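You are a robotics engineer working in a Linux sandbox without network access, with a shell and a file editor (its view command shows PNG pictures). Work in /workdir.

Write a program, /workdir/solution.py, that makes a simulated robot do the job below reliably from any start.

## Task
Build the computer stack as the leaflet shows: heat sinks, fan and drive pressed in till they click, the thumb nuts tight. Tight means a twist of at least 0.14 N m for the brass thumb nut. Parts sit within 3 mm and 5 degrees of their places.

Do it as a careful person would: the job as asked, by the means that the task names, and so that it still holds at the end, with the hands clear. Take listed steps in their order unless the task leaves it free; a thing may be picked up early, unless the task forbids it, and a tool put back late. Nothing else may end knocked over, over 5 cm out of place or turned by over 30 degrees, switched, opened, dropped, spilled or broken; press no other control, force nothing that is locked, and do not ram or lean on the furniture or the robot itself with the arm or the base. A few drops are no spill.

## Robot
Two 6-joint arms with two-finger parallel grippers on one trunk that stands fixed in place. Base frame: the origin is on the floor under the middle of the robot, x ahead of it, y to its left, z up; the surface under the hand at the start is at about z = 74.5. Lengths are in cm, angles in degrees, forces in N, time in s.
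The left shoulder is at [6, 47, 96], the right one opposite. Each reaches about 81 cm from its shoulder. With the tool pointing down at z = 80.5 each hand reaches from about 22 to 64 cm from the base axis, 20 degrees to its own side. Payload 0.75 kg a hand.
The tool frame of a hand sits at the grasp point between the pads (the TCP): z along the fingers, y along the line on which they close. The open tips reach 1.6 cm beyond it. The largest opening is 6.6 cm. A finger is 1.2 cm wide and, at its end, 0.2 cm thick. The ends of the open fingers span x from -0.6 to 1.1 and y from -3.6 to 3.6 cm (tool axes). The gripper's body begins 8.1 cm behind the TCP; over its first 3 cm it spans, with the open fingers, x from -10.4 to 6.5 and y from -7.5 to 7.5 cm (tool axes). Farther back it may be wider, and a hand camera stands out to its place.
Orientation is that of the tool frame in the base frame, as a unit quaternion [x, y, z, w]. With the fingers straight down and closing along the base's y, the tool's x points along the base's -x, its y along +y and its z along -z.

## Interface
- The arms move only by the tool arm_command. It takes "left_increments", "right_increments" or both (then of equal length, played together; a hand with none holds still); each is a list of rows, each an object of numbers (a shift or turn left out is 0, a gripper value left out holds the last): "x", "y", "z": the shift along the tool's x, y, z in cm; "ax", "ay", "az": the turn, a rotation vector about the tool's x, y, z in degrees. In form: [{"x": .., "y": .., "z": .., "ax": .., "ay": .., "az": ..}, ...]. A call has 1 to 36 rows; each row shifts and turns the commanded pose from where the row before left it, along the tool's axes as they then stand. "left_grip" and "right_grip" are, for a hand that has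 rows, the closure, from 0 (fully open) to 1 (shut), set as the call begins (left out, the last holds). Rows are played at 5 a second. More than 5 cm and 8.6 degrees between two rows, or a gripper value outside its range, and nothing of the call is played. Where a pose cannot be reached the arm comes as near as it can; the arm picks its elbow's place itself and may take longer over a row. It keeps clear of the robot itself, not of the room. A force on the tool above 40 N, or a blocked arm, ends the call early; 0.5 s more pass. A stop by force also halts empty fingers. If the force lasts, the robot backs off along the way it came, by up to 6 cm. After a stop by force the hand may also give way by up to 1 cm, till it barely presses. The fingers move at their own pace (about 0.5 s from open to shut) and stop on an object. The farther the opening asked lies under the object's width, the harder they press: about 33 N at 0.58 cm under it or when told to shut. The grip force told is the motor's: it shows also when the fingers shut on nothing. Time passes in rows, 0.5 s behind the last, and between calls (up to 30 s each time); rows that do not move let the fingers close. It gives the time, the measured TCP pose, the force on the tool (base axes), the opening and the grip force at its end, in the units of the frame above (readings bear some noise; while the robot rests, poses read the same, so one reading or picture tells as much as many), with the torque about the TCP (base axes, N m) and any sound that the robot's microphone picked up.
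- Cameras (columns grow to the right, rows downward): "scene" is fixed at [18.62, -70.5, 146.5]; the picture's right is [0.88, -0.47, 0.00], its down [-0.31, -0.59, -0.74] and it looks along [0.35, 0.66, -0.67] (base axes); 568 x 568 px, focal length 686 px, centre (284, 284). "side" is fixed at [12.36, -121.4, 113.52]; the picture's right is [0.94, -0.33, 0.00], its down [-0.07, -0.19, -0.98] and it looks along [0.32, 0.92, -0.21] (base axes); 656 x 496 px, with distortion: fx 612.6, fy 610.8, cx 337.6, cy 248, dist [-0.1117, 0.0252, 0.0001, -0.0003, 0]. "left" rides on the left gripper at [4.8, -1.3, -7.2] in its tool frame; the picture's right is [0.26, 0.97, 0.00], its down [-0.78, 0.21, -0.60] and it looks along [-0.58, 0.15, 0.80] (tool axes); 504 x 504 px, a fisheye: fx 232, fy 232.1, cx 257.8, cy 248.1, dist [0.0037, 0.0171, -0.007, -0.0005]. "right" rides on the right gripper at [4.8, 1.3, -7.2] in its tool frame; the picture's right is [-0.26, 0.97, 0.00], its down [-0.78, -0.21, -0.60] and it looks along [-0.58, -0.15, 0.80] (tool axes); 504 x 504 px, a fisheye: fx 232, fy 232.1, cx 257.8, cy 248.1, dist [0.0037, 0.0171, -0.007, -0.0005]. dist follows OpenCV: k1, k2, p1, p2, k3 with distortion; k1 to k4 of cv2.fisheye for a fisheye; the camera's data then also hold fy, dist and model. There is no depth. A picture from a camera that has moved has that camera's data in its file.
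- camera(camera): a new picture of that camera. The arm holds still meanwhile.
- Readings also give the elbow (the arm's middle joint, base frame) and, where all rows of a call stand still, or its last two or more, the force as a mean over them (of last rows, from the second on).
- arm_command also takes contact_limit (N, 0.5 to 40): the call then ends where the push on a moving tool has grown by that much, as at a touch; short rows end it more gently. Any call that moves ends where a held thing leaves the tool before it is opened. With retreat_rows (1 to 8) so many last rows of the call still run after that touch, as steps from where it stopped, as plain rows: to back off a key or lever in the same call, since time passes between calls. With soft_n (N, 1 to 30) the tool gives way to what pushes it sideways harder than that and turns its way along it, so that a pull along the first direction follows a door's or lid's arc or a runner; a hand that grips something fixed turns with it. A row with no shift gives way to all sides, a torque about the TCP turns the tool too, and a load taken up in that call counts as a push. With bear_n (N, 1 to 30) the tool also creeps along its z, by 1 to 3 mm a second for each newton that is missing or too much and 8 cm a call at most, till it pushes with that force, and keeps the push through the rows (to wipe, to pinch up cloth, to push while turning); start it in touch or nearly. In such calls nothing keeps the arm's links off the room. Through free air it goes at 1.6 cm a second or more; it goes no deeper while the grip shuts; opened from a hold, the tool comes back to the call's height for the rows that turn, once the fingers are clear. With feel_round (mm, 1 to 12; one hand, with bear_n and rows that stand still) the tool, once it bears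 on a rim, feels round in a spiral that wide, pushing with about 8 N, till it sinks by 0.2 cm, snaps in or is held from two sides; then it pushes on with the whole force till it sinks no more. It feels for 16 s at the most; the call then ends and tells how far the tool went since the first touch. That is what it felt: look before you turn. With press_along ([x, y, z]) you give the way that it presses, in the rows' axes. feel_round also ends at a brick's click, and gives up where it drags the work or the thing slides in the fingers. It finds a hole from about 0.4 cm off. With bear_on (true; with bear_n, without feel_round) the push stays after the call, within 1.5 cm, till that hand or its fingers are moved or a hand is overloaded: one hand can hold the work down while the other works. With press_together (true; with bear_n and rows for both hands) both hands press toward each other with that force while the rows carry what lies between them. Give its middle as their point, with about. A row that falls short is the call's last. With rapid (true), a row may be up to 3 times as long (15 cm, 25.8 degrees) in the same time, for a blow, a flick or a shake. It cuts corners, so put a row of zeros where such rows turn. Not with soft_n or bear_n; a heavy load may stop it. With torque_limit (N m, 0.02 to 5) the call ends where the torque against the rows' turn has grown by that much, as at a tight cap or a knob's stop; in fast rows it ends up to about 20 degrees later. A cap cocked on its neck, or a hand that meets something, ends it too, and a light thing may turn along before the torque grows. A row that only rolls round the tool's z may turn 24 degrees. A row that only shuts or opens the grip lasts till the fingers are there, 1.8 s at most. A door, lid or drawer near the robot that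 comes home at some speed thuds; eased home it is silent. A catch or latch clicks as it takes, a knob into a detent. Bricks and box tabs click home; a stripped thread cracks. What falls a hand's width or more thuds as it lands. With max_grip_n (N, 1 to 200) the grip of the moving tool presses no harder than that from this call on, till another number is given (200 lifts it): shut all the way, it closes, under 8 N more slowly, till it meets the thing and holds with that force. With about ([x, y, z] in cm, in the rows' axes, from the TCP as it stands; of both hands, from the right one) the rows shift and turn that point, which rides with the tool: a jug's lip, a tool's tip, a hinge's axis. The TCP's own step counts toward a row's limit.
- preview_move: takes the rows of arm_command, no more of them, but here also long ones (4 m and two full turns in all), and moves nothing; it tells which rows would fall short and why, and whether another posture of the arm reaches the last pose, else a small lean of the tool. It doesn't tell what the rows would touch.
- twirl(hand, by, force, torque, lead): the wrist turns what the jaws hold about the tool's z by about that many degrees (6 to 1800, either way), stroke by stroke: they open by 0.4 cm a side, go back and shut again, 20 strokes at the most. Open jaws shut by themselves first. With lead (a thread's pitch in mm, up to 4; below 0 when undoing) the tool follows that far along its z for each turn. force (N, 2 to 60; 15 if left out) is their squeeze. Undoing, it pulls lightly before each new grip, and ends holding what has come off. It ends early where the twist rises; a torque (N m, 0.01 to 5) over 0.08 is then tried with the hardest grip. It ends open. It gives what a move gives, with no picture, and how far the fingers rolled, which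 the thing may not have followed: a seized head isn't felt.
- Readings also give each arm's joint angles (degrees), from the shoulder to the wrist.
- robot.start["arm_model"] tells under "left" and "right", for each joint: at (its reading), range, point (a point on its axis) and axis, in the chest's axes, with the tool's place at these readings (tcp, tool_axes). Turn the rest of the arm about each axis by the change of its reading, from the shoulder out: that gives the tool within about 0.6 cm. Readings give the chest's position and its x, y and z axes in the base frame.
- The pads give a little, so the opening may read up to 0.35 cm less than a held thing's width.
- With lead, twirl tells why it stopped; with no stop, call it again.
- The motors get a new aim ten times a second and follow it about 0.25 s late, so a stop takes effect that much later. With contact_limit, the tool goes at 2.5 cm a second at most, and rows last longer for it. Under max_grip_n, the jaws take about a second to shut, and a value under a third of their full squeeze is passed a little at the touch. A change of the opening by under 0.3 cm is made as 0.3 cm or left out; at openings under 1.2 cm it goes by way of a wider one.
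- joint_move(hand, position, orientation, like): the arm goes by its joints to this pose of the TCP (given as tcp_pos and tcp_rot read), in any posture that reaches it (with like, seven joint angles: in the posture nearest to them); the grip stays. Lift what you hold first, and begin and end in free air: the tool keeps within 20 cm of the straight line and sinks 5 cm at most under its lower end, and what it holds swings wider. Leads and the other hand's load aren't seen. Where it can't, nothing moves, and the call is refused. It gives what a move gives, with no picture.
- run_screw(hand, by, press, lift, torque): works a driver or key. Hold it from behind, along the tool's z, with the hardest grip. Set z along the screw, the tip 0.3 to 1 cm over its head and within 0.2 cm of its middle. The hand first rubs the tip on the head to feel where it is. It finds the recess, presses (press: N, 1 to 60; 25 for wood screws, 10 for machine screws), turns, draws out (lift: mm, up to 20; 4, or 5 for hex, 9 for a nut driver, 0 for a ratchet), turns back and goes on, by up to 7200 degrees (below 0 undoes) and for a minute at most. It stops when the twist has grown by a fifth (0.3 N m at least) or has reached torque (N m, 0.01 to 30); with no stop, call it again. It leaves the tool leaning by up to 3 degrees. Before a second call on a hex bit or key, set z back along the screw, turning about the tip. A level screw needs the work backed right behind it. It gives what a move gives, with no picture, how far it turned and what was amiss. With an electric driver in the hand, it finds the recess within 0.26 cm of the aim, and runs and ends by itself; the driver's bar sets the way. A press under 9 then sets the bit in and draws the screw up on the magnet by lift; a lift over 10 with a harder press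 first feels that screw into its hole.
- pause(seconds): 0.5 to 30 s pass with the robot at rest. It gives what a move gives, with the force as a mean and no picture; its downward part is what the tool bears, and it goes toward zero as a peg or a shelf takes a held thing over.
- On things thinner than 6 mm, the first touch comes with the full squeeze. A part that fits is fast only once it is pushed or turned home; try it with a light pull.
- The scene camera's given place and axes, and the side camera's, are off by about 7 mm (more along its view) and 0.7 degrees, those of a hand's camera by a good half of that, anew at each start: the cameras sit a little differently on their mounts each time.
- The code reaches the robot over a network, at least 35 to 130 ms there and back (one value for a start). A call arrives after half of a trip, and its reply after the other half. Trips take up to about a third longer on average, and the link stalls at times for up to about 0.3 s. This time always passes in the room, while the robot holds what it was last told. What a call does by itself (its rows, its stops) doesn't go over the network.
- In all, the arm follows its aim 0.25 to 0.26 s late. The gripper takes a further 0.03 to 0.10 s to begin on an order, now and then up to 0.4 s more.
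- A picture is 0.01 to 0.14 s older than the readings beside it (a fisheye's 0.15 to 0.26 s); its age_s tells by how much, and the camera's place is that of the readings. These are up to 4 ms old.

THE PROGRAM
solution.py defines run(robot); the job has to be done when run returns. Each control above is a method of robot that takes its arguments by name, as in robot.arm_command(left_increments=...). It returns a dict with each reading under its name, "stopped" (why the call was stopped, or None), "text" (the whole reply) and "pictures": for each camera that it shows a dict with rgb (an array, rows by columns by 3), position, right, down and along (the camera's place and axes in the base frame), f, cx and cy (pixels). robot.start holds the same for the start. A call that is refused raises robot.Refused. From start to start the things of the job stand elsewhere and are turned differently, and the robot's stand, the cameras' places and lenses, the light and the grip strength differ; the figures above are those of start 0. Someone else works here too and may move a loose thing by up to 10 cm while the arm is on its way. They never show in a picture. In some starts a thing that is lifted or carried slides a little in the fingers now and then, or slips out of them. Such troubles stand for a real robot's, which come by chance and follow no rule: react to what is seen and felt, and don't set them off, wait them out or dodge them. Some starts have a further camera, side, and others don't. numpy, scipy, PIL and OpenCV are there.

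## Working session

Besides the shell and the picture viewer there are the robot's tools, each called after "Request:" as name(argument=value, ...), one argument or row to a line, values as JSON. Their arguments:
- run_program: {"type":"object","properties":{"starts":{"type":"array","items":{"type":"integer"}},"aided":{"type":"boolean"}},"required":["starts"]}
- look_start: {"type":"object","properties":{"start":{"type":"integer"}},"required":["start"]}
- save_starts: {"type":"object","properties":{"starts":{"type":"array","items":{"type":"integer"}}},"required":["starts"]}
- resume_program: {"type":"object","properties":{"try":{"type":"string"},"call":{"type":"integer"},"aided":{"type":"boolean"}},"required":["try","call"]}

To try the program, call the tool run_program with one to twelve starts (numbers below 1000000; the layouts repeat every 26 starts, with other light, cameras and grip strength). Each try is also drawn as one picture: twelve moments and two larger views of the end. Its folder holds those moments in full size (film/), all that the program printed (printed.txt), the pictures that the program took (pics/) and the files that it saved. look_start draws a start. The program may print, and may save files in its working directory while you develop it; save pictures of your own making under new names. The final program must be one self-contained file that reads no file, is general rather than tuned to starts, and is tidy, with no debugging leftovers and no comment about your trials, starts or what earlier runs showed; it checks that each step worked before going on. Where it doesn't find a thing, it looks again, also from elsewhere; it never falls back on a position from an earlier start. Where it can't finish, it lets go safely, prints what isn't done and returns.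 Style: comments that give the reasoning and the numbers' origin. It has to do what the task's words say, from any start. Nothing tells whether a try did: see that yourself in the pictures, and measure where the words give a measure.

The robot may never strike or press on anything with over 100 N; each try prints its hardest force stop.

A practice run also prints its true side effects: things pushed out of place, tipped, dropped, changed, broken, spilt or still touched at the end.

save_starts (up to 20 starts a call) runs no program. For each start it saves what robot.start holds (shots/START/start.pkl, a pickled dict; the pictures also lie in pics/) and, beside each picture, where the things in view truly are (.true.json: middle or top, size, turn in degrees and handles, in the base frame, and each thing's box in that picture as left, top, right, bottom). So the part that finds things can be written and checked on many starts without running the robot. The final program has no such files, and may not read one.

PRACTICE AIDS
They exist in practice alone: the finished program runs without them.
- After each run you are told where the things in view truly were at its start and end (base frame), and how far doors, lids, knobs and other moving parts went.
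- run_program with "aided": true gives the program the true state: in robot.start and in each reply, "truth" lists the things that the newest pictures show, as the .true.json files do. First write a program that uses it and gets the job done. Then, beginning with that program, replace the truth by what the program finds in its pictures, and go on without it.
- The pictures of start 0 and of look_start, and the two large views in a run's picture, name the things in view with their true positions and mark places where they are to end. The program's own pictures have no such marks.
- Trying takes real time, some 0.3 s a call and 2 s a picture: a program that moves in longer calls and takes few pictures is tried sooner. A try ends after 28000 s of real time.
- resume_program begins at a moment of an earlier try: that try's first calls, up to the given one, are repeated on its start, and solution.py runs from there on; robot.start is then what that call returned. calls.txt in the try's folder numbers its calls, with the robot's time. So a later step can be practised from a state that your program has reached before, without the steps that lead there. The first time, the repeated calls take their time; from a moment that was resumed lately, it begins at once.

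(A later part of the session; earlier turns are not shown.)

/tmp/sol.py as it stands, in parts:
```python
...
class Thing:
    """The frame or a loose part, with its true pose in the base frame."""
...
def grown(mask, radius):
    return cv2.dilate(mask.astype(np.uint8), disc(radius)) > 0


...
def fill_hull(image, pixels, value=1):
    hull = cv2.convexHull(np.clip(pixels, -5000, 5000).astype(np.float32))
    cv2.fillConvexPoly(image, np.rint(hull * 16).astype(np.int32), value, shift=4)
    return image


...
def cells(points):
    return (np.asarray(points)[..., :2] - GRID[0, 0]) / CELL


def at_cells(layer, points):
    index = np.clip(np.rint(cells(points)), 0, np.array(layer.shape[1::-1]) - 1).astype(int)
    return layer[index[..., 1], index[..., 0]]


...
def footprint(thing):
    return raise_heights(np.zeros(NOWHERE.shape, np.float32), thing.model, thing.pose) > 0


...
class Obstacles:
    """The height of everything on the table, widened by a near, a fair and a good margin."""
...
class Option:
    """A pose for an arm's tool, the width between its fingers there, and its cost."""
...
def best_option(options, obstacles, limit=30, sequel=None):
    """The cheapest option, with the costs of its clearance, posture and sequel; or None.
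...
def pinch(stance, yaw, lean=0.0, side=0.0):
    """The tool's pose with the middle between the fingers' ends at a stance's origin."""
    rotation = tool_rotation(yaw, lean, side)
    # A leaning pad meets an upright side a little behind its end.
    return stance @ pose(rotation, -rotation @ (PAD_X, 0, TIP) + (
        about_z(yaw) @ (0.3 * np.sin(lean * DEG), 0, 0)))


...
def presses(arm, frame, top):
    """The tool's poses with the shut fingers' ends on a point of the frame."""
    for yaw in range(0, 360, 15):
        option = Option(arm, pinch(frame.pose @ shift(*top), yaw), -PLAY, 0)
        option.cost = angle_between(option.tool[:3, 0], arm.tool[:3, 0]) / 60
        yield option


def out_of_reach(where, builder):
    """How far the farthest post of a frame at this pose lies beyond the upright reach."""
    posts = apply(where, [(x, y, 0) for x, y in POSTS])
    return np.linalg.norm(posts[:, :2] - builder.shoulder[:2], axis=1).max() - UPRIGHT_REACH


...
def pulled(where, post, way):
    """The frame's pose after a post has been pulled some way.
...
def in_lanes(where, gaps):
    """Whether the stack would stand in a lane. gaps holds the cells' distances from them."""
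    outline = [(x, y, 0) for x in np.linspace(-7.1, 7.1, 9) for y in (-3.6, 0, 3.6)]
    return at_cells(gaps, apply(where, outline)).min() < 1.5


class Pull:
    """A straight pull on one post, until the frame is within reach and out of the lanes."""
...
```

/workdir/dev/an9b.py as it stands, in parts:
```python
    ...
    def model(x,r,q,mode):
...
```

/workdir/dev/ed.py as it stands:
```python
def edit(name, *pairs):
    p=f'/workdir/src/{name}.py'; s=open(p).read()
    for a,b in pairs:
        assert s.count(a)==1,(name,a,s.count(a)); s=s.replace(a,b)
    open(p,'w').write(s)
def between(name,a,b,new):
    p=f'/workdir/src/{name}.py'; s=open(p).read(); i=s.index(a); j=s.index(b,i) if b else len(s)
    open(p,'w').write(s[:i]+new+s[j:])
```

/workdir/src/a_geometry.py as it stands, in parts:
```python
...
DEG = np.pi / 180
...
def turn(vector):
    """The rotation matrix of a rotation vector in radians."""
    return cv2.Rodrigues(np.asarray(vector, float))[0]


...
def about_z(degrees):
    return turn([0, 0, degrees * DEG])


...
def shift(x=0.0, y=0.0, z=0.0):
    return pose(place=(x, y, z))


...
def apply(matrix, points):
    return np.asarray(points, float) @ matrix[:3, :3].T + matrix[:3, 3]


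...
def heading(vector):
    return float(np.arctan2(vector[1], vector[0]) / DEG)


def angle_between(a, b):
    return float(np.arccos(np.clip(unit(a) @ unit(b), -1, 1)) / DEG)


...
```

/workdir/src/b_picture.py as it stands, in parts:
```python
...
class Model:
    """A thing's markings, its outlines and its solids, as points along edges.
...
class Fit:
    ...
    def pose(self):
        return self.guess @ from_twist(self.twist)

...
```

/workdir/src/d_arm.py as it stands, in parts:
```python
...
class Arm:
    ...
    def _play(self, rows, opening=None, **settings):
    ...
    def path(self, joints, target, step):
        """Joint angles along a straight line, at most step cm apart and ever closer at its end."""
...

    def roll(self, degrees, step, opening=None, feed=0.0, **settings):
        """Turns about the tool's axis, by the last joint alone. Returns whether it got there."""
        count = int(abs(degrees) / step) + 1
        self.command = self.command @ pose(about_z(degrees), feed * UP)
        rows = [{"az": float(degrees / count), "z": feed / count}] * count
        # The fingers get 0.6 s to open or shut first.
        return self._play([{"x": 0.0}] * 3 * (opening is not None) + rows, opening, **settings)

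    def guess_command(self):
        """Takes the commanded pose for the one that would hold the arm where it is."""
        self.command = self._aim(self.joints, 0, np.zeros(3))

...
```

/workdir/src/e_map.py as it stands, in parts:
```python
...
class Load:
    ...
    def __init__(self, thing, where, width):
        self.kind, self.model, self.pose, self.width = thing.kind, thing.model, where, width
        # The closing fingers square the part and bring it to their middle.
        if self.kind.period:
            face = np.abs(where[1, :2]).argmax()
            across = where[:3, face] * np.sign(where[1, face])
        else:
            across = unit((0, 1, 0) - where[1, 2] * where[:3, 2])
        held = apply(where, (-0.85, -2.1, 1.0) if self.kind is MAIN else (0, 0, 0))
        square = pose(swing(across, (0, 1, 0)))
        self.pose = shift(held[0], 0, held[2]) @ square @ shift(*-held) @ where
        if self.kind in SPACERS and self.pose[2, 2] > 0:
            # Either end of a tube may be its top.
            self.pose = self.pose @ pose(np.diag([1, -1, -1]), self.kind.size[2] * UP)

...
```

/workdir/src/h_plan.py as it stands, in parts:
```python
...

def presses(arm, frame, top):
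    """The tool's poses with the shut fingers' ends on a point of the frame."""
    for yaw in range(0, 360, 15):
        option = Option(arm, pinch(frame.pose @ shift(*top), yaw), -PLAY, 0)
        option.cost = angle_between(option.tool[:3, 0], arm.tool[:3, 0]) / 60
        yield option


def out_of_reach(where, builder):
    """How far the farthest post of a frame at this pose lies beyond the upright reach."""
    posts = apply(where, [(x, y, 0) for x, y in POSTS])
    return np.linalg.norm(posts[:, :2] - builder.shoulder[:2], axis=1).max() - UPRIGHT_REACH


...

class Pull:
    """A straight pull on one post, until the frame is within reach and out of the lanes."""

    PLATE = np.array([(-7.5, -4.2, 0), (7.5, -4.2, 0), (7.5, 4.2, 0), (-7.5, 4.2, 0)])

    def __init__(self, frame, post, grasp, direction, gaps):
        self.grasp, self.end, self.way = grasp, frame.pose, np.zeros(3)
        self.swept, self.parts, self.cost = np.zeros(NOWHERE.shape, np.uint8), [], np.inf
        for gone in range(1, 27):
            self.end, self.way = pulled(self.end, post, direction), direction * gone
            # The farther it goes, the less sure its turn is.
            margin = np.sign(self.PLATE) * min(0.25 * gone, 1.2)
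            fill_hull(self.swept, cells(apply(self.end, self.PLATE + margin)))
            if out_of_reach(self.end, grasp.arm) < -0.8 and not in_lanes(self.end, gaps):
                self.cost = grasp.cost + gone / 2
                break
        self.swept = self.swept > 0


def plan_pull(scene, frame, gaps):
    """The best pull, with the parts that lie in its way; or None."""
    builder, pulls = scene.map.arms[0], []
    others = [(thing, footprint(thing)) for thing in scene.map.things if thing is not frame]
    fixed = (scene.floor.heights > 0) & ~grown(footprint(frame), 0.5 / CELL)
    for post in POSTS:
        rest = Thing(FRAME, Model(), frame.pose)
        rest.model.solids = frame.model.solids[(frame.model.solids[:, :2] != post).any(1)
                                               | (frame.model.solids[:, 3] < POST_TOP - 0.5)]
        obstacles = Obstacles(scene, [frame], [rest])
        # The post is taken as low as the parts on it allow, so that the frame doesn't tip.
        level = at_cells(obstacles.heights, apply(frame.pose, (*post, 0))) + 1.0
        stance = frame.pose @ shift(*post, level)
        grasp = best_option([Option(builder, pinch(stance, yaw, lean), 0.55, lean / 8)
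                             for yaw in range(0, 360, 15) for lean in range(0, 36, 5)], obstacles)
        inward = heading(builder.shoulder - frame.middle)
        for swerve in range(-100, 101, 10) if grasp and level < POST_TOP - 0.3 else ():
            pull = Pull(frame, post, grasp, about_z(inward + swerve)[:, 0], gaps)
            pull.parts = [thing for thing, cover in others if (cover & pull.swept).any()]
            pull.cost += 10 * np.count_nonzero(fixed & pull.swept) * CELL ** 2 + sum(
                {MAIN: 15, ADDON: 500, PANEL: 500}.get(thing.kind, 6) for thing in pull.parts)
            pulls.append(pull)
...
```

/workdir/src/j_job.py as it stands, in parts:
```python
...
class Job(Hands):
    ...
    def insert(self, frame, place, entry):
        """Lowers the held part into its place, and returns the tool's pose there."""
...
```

```bash
cd /workdir && cat dev/ed.py && python - <<'E'
import sys; sys.path.insert(0,'dev')
from ed import edit,between
# ---- arm: roll about a pivot
between('d_arm','    def roll(self','    def guess_command','''    def roll(self, degrees, step, opening=None, feed=0.0, pivot=0.0, **settings):
        """Turns about the tool's axis, or about one pivot cm along its x from it.

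        Without a pivot only the last joint moves. Returns whether it got there.
        """
        count = int(np.ceil(abs(degrees) / step)) or 1
        self.command = self.command @ pose(about_z(degrees), (pivot, 0, feed)) @ shift(-pivot)
        rows = [{"az": float(degrees / count), "z": feed / count}] * count
        if pivot:
            settings["about"] = [pivot, 0.0, 0.0]
        # The fingers get 0.6 s to open first.
        return self._play([{"x": 0.0}] * 3 * (opening is not None) + rows, opening, **settings)

''')
# ---- load remembers its origin
edit('e_map',('''        self.kind, self.model, self.pose, self.width = thing.kind, thing.model, where, width
''','''        self.kind, self.model, self.pose, self.width = thing.kind, thing.model, where, width
        self.origin = thing.pose
'''))
# ---- presses
between('h_plan','def presses(','def out_of_reach','''def presses(arm, frame, kind, place):
    """The tool's poses with the fingers' ends on the top of a part in its place."""
    top = frame.pose @ shift(*place) @ shift(z=kind.size[2])
    stance, opening, yaws = top, 0.0, range(0, 360, 15)
    if kind is SMALL_SINK:
        # Its socket lies beyond the studs, so the main board would tip. The other finger
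        # holds that down by the large sink, which is 4.2 cm away and 0.2 cm higher.
        stance = top @ pose(turn((0, 3.8 * DEG, 0))) @ shift(-2.1, 0.1)
        opening, yaws = 4.0, (-90, 90)
    for yaw in yaws:
        tool = pinch(stance, yaw)
        yield Option(arm, tool, opening - PLAY, angle_between(tool[:3, 0], arm.tool[:3, 0]) / 60)


''')
between('h_plan','class Pull:','@@END','''class Pull:
    """A straight pull on one post, until the frame is well within reach and out of the lanes.

    Where that can't be had, the pull is a short one that at least brings the frame nearer.
    """

    PLATE = np.array([(-7.5, -4.2, 0), (7.5, -4.2, 0), (7.5, 4.2, 0), (-7.5, 4.2, 0)])

    def __init__(self, frame, post, grasp, direction, gaps, limit):
        self.grasp, self.end, swept = grasp, frame.pose, np.zeros(NOWHERE.shape, np.uint8)
        for gone in range(1, limit + 1):
            self.end, self.way = pulled(self.end, post, direction), direction * gone
            # The farther it goes, the less sure its turn is.
            margin = np.sign(self.PLATE) * min(0.25 * gone, 1.2)
            fill_hull(swept, cells(apply(self.end, self.PLATE + margin)))
            beyond = max(out_of_reach(self.end, grasp.arm) + 1.5, 0)
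            arrived = not beyond and not in_lanes(self.end, gaps)
            if arrived:
                break
        self.swept, self.parts = swept > 0, []
        self.cost = grasp.cost + gone / 2 + (0 if arrived else 120 + 10 * beyond)


def post_grasp(scene, frame, post):
    """The best grasp of a post, as low as the parts on it allow, or of its nut."""
    builder, rest = scene.map.arms[0], Thing(FRAME, Model(), frame.pose)
    rest.model.solids = frame.model.solids[(frame.model.solids[:, :2] != post).any(1)
                                           | (frame.model.solids[:, 3] < POST_TOP - 0.5)]
    obstacles = Obstacles(scene, [frame], [rest])
    level = min(at_cells(obstacles.heights, apply(frame.pose, (*post, 0))) + 1.0, POST_TOP - 0.3)
    width = NUT.size[0] if any(kind is NUT and place[:2] == post
                               for kind, place, _ in STEPS[:scene.built]) else 0.55
    return best_option([Option(builder, pinch(frame.pose @ shift(*post, level), yaw, lean),
                               width, lean / 8 + level)
                        for yaw in range(0, 360, 15) for lean in range(0, 36, 5)], obstacles)


def plan_pull(scene, frame, gaps):
    """The best pull, with the parts that lie in its way; or None."""
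    others = [(thing, footprint(thing)) for thing in scene.map.things if thing is not frame]
    fixed = (scene.floor.heights > 0) & ~grown(footprint(frame), 0.5 / CELL)
    inward, pulls = heading(scene.map.arms[0].shoulder - frame.middle), []
    for post in POSTS:
        grasp = post_grasp(scene, frame, post)
        for swerve, limit in product(range(-100, 101, 8), (7, 34)) if grasp else ():
            pull = Pull(frame, post, grasp, about_z(inward + swerve)[:, 0], gaps, limit)
            pull.parts = [thing for thing, cover in others if (cover & pull.swept).any()]
            # The long boards can wait only on their rack.
            pull.cost += 10 * np.count_nonzero(fixed & pull.swept) * CELL ** 2 + sum(
                {MAIN: 15, ADDON: np.inf, PANEL: np.inf}.get(thing.kind, 6)
                for thing in pull.parts)
            pulls.append(pull)
    return min((pull for pull in pulls if pull.cost < np.inf), key=lambda pull: pull.cost,
               default=None)
''') if False else None
E
sed -n 1,20p dev/ed.py >/dev/null; grep -n "def " src/a_geometry.py src/b_picture.py
```

```text
def edit(name, *pairs):
    p=f'/workdir/src/{name}.py'; s=open(p).read()
    for a,b in pairs:
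        assert s.count(a)==1,(name,a,s.count(a)); s=s.replace(a,b)
    open(p,'w').write(s)
def between(name,a,b,new):
    p=f'/workdir/src/{name}.py'; s=open(p).read(); i=s.index(a); j=s.index(b,i) if b else len(s)
    open(p,'w').write(s[:i]+new+s[j:])
src/a_geometry.py:17:def turn(vector):
src/a_geometry.py:22:def turn_vector(rotation):
src/a_geometry.py:26:def about_z(degrees):
src/a_geometry.py:30:def pose(rotation=np.eye(3), place=(0, 0, 0)):
src/a_geometry.py:37:def shift(x=0.0, y=0.0, z=0.0):
src/a_geometry.py:41:def inverse(matrix):
src/a_geometry.py:45:def squared_up(matrix):
src/a_geometry.py:50:def apply(matrix, points):
src/a_geometry.py:54:def from_twist(twist):
src/a_geometry.py:59:def to_twist(matrix):
src/a_geometry.py:63:def spread(shifts, turns):
src/a_geometry.py:68:def in_own_axes(doubt, where):
src/a_geometry.py:74:def unit(vectors):
src/a_geometry.py:79:def length(vector):
src/a_geometry.py:83:def wrap(degrees, period=360):
src/a_geometry.py:87:def heading(vector):
src/a_geometry.py:91:def angle_between(a, b):
src/a_geometry.py:95:def turn_between(a, b):
src/a_geometry.py:100:def swing(a, b):
src/b_picture.py:10:    def __init__(self, shot):
src/b_picture.py:27:    def _bend(self, angle):
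src/b_picture.py:33:    def project(self, points):
src/b_picture.py:42:    def rays(self, pixels):
src/b_picture.py:54:    def all_rays(self):
src/b_picture.py:60:    def is_free(self, pixels):
src/b_picture.py:65:    def cover(self, outline, margin=0):
src/b_picture.py:72:    def colours(self, pixels):
src/b_picture.py:77:    def gradient(self, look):
src/b_picture.py:108:    def __init__(self, step=0.25):
src/b_picture.py:115:    def _add(self, points, tangents, inward, look, weight):
src/b_picture.py:121:    def line(self, a, b, inward, look, weight=1.0, count=None):
src/b_picture.py:127:    def rectangle(self, x, y, z, half_x, half_y, look, corner=0.08, weight=1.0):
src/b_picture.py:134:    def circle(self, x, y, z, radius, look, count=16, weight=1.0):
src/b_picture.py:139:    def rod(self, x, y, low, high, radius, look, count=8, weight=1.0):
src/b_picture.py:144:    def _ridge(self, points, normal, other_normal, look):
src/b_picture.py:150:    def box(self, half_x, half_y, height, look, corner=0.0, teeth=(0, 0)):
src/b_picture.py:166:    def tube(self, radius, bore, height, look, top_look, bore_weight=0.7):
src/b_picture.py:175:    def block(self, x, y, low, high, half_x, half_y):
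src/b_picture.py:178:    def drum(self, x, y, low, high, radius):
src/b_picture.py:181:    def include(self, other, x=0.0, y=0.0, z=0.0, weight=1.0):
src/b_picture.py:191:    def corners(self):
src/b_picture.py:199:    def hides(self, points, eye, swell=-0.02):
src/b_picture.py:218:    def all_edges(self, eye):
src/b_picture.py:236:    def __init__(self, picture, model, in_camera, covers=()):
src/b_picture.py:256:    def slopes(self, pivot):
src/b_picture.py:264:    def match(self, reach):
src/b_picture.py:282:    def scores(self, moves):
src/b_picture.py:308:    def __init__(self, picture, model, guess, doubt, covers=()):
src/b_picture.py:315:    def pose(self):
src/b_picture.py:318:    def sighting(self):
src/b_picture.py:322:    def candidates(self, count):
src/b_picture.py:341:    def refine(self, reaches=(3, 2, 2, 1.5)):
src/b_picture.py:367:    def surprise(self):
src/b_picture.py:372:    def merit(self):
src/b_picture.py:375:    def search(self, count=3):
```

```bash
cd /workdir && wc -l src/* && cat solution.py | head -30
```

```text
   102 src/a_geometry.py
   383 src/b_picture.py
   194 src/c_models.py
   248 src/d_arm.py
     7 src/doc.txt
   154 src/e_map.py
   234 src/f_finder.py
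   252 src/g_scene.py
   316 src/h_plan.py
   247 src/i_hands.py
   309 src/j_job.py
  2446 total
RESUME=('021_start45',607)
def experiment(rec):
    exec(open('/workdir/dev/xnut.py').read(),globals())
    x=XN(rec)
    def v(name,deg,step,offset=.33,h=.55,about=.33,opening=2.9,**k):
        x.centre(offset,h,opening); x.turn(deg,step,about,**k); x.report(name)
    v('free 90',90,8)
    for k in range(4): v('slow',40,2.5)
    for k in range(3): v('40/s',40,8)
    for k in range(3): v('100/s',40,20)
    for k in range(2): v('low 40/s',40,8,h=.2)
    for k in range(2): v('high 40/s',40,8,h=.9)
    for k in range(2): v('wide 40/s',40,8,opening=5.5)
    for t in(.2,.3,.5):
        x.centre(.33); x.job.link.call('twirl',hand='left',by=200,force=60,torque=t); print(x.job.link.readings['text'].split('chest axes')[1][54:].replace('\n',' ')); x.report('twirl')
exec(open('/workdir/dev/harness.py').read())
```

```bash
cd /workdir && cat src/j_job.py
```

```text
# ---------------------------------------------------------------------------
# The job
# ---------------------------------------------------------------------------

CLEAR = TABLE + OVER_POSTS + TIP + 0.7   # a height of the TCP with the fingers over the stack
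ROLL_RANGE = 160                         # degrees either way, 15 short of the last joint's stops
TIGHT = 0.2                              # N m; the task asks for 0.14


class Job(Hands):
    """Builds the stack step by step."""

    def __init__(self, robot):
        super().__init__(robot)
        self.snaps_before = 0

    def prepare(self):
        """Brings the frame within upright reach, where it shuts no far part off."""
        scene = self.scene
        for _ in range(20):
            frame = self.find(FRAME)
            grasps = {thing: best_grasp(scene, thing) for thing in scene.all_of(*SMALL_PARTS)}
            lanes = NOWHERE.copy()
            for thing, grasp in grasps.items():
                freed = not grasp and best_grasp(scene, thing, but=[frame])
                if freed:
                    lanes |= lane(freed)
            pull, gaps = None, distances(lanes)
            if out_of_reach(frame.pose, self.builder) > 0.5 or in_lanes(frame.pose, gaps + 0.7):
                pull = plan_pull(scene, frame, gaps) or plan_pull(scene, frame, distances(NOWHERE))
            stack = finished_stack(pull.end if pull else frame.pose)
            first = (pull.parts if pull else []) + [
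                thing for thing, grasp in grasps.items()
                if grasp and not best_grasp(scene, thing, but=[frame], also=[stack])]
            NOTE("prepare", pull and (pull.way, pull.cost), [part.kind.name for part in first], lanes.any(), out_of_reach(frame.pose, self.builder))  #DEV
            if first:
                self.relay(first[0], lanes | (distances(pull.swept if pull else NOWHERE) < 1))
            elif pull:
                self.pull(frame, pull)
            else:
                return

    def pull(self, frame, pull):
        """Pulls the frame by a post, 9 cm at the most, and looks where it has got to."""
        arm, scene, grasp = self.builder, self.scene, pull.grasp
        self.take_turn(arm)
        hold = inverse(frame.pose) @ grasp.tool
        self.travel(arm, at_height(grasp.tool, CLEAR), grasp.opening)
        self.confirm_frame(self.look(arm), frame)
        tool = frame.pose @ hold
        self.go(arm, at_height(tool, TABLE + POST_TOP + TIP + 0.5), step=1.0, learn=0.6)
        self.go(arm, tool, step=1.5, learn=0)
        arm.grip(0)
        before = arm.tool
        if arm.opening > 0.15:
            arm.move(shift(*pull.way * min(1, 9 / length(pull.way))) @ tool, step=0.7, learn=0)
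        gone = arm.tool[:3, 3] - before[:3, 3]
        self.release(arm, grasp.opening, CLEAR - tool[2, 3])
        frame.pose = pulled(frame.pose, apply(hold, (PAD_X, 0, TIP))[:2], gone * (1, 1, 0))
        scene.map.loosen(frame, spread([0.8, 0.8, 0], [0, 0, 7]))
        expected = frame.pose  #DEV
        self.confirm_frame(self.look_at(frame.middle), frame)
        NOTE("pulled", gone, to_twist(inverse(expected) @ frame.pose))  #DEV

    def confirm_frame(self, view, frame):
        if not self.scene.confirm(view, frame):
            self.hints[FRAME] = frame.middle
            raise Trouble("the frame isn't where it was")

    def touched(self, frame):
        """The frame stands loose, so each touch may have shifted it a little."""
        self.scene.map.loosen(frame, spread([0.12, 0.12, 0], [0, 0, 0.8]))

    def fetch(self, kind, place):
        """Gets a part into the building hand, by way of the table where need be."""
        for _ in range(4):
            arm = self.pick(self.find(kind), place=place)
            if arm is self.builder and arm.load.sits_well:
                return
            self.set_down(arm)
        raise Trouble(f"the {kind.name} couldn't be taken upright")

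    def sight(self, frame, seat):
        """Looks at the frame and the held part, and returns the tool's pose with that seated."""
        arm, view = self.builder, self.look(self.builder)
        self.scene.update(view, reach=24)
        if frame.misses or frame not in self.scene.map.things:
            self.hints[FRAME] = frame.middle
            raise Trouble("the frame isn't where it was")
        if not (arm.load.inspect(view) and arm.load.sits_well):
            raise Trouble(f"the {arm.load.kind.name} has slid in the fingers")
        return frame.pose @ seat @ inverse(arm.load.pose)

    def insert(self, frame, place, entry):
        """Lowers the held part into its place, and returns the tool's pose there."""
        arm, kind = self.builder, self.builder.load.kind
        option = best_seat(arm, arm.load, frame, place, Obstacles(self.scene))
        if option is None:
            raise Trouble(f"the {kind.name} can't be brought to its place as it is held")
        NOTE("seat", kind.name, option.cost)  #DEV
        above, depth = shift(z=OVER_POSTS - place[2]), entry - place[2]
        lookout = above @ option.tool
        if kind in BOARDS:
            # A board hides what is under it, so the frame is looked at from beside it.
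            lookout = min((shift(*side * lookout[:3, 1] * (1, 1, 0)) @ lookout
                           for side in (-11, 11)), key=lambda where: length(arm.wrist(where)))
        self.travel(arm, lookout)
        tool = self.sight(frame, option.seat)
        if kind is NUT:
            # It goes on with the wrist wound back, so that the first stroke is a long one.
            spin = pose(about_z(ROLL_RANGE - arm.posture(tool)[5] / DEG))
            option.seat = option.seat @ spin
            tool = frame.pose @ option.seat @ inverse(arm.load.pose)
        if kind in BOARDS or entry < POST_TOP:
            self.go(arm, above @ tool, step=2.5)
        for attempt in range(7):
            if attempt or kind not in SPACERS:
                self.go(arm, shift(z=depth + 1.0) @ tool, step=1.5, learn=0.3 * (not attempt))
                tool = self.sight(frame, option.seat)
            # After two misses the aim circles round, in case the pictures mislead.
            aim = shift(*about_z(137 * attempt) @ (0.03 * attempt * (attempt > 1), 0, 0)) @ tool
            self.settle(arm, shift(z=depth + 0.25) @ aim, 0.07)
            if self.lower(aim, depth):
                return aim
            self.touched(frame)
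        self.go(arm, shift(z=depth + 1.0) @ tool, step=1.5, learn=0)
        raise Trouble(f"the {kind.name} doesn't go into its place")

    def lower(self, tool, depth):
        """Goes down in stages, as long as the part follows. Returns whether it is down."""
        arm = self.builder
        # The tool ends up to 0.15 cm from its aim; a part that sits on a post's tip or on a
        # rim holds it at least 0.35 cm higher. A nut stops at the start of the thread.
        stages = [(depth - 0.9, 0.28), (depth - 1.6, 0.5), (0.05, 0.5)] if depth > 2 else [
            (0, 0.5 if arm.load.kind in (NUT, PANEL) else 0.3)]
        for height, allowed in stages:
            self.go(arm, shift(z=height) @ tool, step=0.35 if height > depth - 1 else 0.9,
                    push=5 * (not height), learn=0)
            NOTE("gap", arm.load.kind.name, arm.tool[2, 3] - tool[2, 3] - height, allowed)  #DEV
            if arm.tool[2, 3] - tool[2, 3] > height + allowed:
                return False
        return True

    def put_in(self, index):
        """Fetches a step's part and leaves it in its place. A nut is given its first turn."""
        arm, (kind, place, entry) = self.builder, STEPS[index]
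        frame = self.find(FRAME)
        self.fetch(kind, place)
        if frame not in self.scene.map.things:
            raise Trouble("the frame isn't where it was")
        self.snaps_before = self.link.snaps
        self.insert(frame, place, entry)
        self.touched(frame)
        self.scene.set_built(index + 1)
        if kind is NUT:
            arm.load = None
            self.stroke()
        self.release(arm, arm.opening + 1.0, CLEAR - arm.tool[2, 3])
        arm.grip(FULL_OPENING)

    def check_seat(self, index):
        """Looks whether a step's part sits in its place."""
        kind, place, _ = STEPS[index]
        frame = self.find(FRAME)
        for yaw in (None, 0, 120, -120):
            view = self.look(self.builder) if yaw is None else self.look_at(frame.middle, yaw)
            if self.scene.confirm(view, frame):
                in_camera, others = inverse(view.camera) @ frame.pose, frame_model()
                for other, at, _ in STEPS[:index]:
                    others.include(other.model, *at, weight=0)
                fit = Fit(view.picture, kind.model, in_camera @ shift(*place), spread(0.15, 1.5),
                          [(others, in_camera)]).search()
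                NOTE("check", kind.name, fit)  #DEV
                if fit.support > 0.35:
                    return
        NOTE("trouble", "unseen", kind.name)  #DEV

    def press_home(self, index):
        """Presses on a part's top with the shut fingers, ever harder, until it snaps."""
        arm, (kind, place, _), frame = self.builder, STEPS[index], self.find(FRAME)
        option = best_option(presses(arm, frame, np.add(place, kind.size[2] * UP)),
                             Obstacles(self.scene), 200)
        self.take_turn(arm)
        self.travel(arm, at_height(option.tool, CLEAR), 0)
        self.go(arm, shift(z=0.6) @ option.tool, step=1.5, learn=0.6)
        self.go(arm, shift(z=-0.2) @ option.tool, step=0.3, learn=0)
        # A snap takes up to 30 N. The reading holds 3 N of friction, and 40 N stop the arm.
        for push in range(6, 70, 5):
            done = arm.move(shift(z=-0.4) @ option.tool, step=0.3, push=push, learn=0)
            NOTE("gap", "press", arm.tool[:3, 3] - option.tool[:3, 3], push, arm.reading("force"))  #DEV
            if self.link.snaps > self.snaps_before or arm.reading("force")[2] > 34 or not done:
                break
        self.go(arm, at_height(option.tool, CLEAR), step=1.5, learn=0)
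        self.touched(frame)
        if self.link.snaps == self.snaps_before:
            raise Trouble(f"the {kind.name} didn't click")

    def centre_on(self, nut, offset):
        """Winds the wrist back and brings the open fingers round a nut on its post.

        The nut comes to lie offset cm from the wrist's axis. Returns where it is.
        """
        arm = self.builder
        arm.move(arm.tool, learn=0)
        arm.roll(arm.reading("joint angles")[-1] - ROLL_RANGE, 23, opening=2.9)
        view = self.look(arm)
        fit = Fit(view.picture, NUT.model, inverse(view.camera) @ shift(*nut),
                  spread([0.2, 0.2, 0.1], 0.5)).search()
        NOTE("check", "nut", fit)  #DEV
        if fit.support > 0.33:
            nut = (view.camera @ fit.pose)[:3, 3]
        # The fingers' ends stay midway between the panel and the nut's top.
        rotation = tool_rotation(heading(arm.tool[:3, 0]) + 180)
        tool = pose(rotation, nut + (0.55 + TIP) * UP - offset * rotation[:, 0])
        for _ in range(4):
            if length((arm.tool - tool)[:3, 3] * (1, 1, 0.7)) < 0.11:
                break
            arm.move(tool, step=0.7, learn=0.3)
        NOTE("centred", nut, apply(inverse(arm.tool), nut))  #DEV
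        return nut

    def stroke(self):
        """Turns the nut as far as the wrist goes. Returns whether it ran freely all the way."""
        arm = self.builder
        done = arm.roll(arm.reading("joint angles")[-1] + ROLL_RANGE, 20, opening=0, feed=0.1,
                        torque_limit=0.1)
        NOTE("gap", "roll", arm.tool[:3, 3], arm.reading("joint angles")[-1], arm.reading("wrist_torque")[2], arm.opening)  #DEV
        return done

    def screw_down(self, index):
        """Runs a nut down, stroke by stroke, and tightens it."""
        arm, frame = self.builder, self.find(FRAME)
        nut = apply(frame.pose, STEPS[index][1]) + 0.25 * UP
        self.take_turn(arm)
        wound = arm.posture(pose(DOWN, nut + (0.55 + TIP) * UP))
        wound[5] = ROLL_RANGE * DEG
        tool = arm.forward(wound)[0]
        self.travel(arm, at_height(tool, CLEAR), 2.9)
        self.go(arm, shift(z=1.0) @ tool, step=1.0, learn=0.6)
        for _ in range(12):
            nut = self.centre_on(nut, 0.06)
            if not self.stroke():
                nut = self.centre_on(nut, 0.3)
                if self.tighten():
                    break
            nut = nut - 0.045 * UP
        else:
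            self.release(arm, 2.9, CLEAR - arm.tool[2, 3])
            raise Trouble("the thumb nut doesn't get tight")
        self.release(arm, 2.9, CLEAR - arm.tool[2, 3])
        self.scene.map.loosen(frame, NUDGE)
        arm.synchronise()
        arm.grip(FULL_OPENING)

    def tighten(self):
        """Turns slowly, with the nut in the pads' middle. Returns whether it resisted."""
        arm = self.builder
        done = arm.roll(45, 2.5, opening=0, torque_limit=TIGHT)
        NOTE("gap", "tighten", done, arm.tool[:3, 3], arm.reading("joint angles")[-1], arm.reading("wrist_torque")[2], arm.opening)  #DEV
        return not done and arm.opening > 1.5

    def do_step(self, index):
        kind = STEPS[index][0]
        if self.scene.built == index:
            if not index or out_of_reach(self.find(FRAME).pose, self.builder) > 1.5:
                self.prepare()
            self.put_in(index)
        self.check_seat(index)
        if kind in SNAPPING and self.link.snaps == self.snaps_before:
            self.press_home(index)
        if kind is NUT:
            self.screw_down(index)
            self.check_seat(index)

    def empty_hands(self):
        for arm in self.arms:
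            if arm.load:
                self.set_down(arm)

    def attempt(self, name, action, *arguments):
        """Tries an action with empty hands, six times at the most. Returns whether it worked."""
        for _ in range(6):
            try:
                self.empty_hands()
                action(*arguments)
                return True
            except Trouble as trouble:
                print(f"{name}: {trouble}")
                NOTE("trouble", str(trouble))  #DEV
        return False

    def build(self, done=0):
        ready = self.attempt("waking", self.wake) and self.attempt("looking round", self.survey)
        self.carry_on(ready, done)  #DEV
    def carry_on(self, ready, done):  #DEV
        while ready and done < len(STEPS):
            NOTE("step", self, done)  #DEV
            ready = self.attempt(STEPS[done][0].name, self.do_step, done)
            done += ready
        NOTE("step", self, done)  #DEV
        NOTE("audit", self, done)  #DEV
        for arm in self.arms:
            self.attempt("parking", self.park, arm)
        if done < len(STEPS):
            print("not done:", ", ".join(kind.name for kind, _, _ in STEPS[done:]))


def run(robot):
    Job(robot).build()
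```

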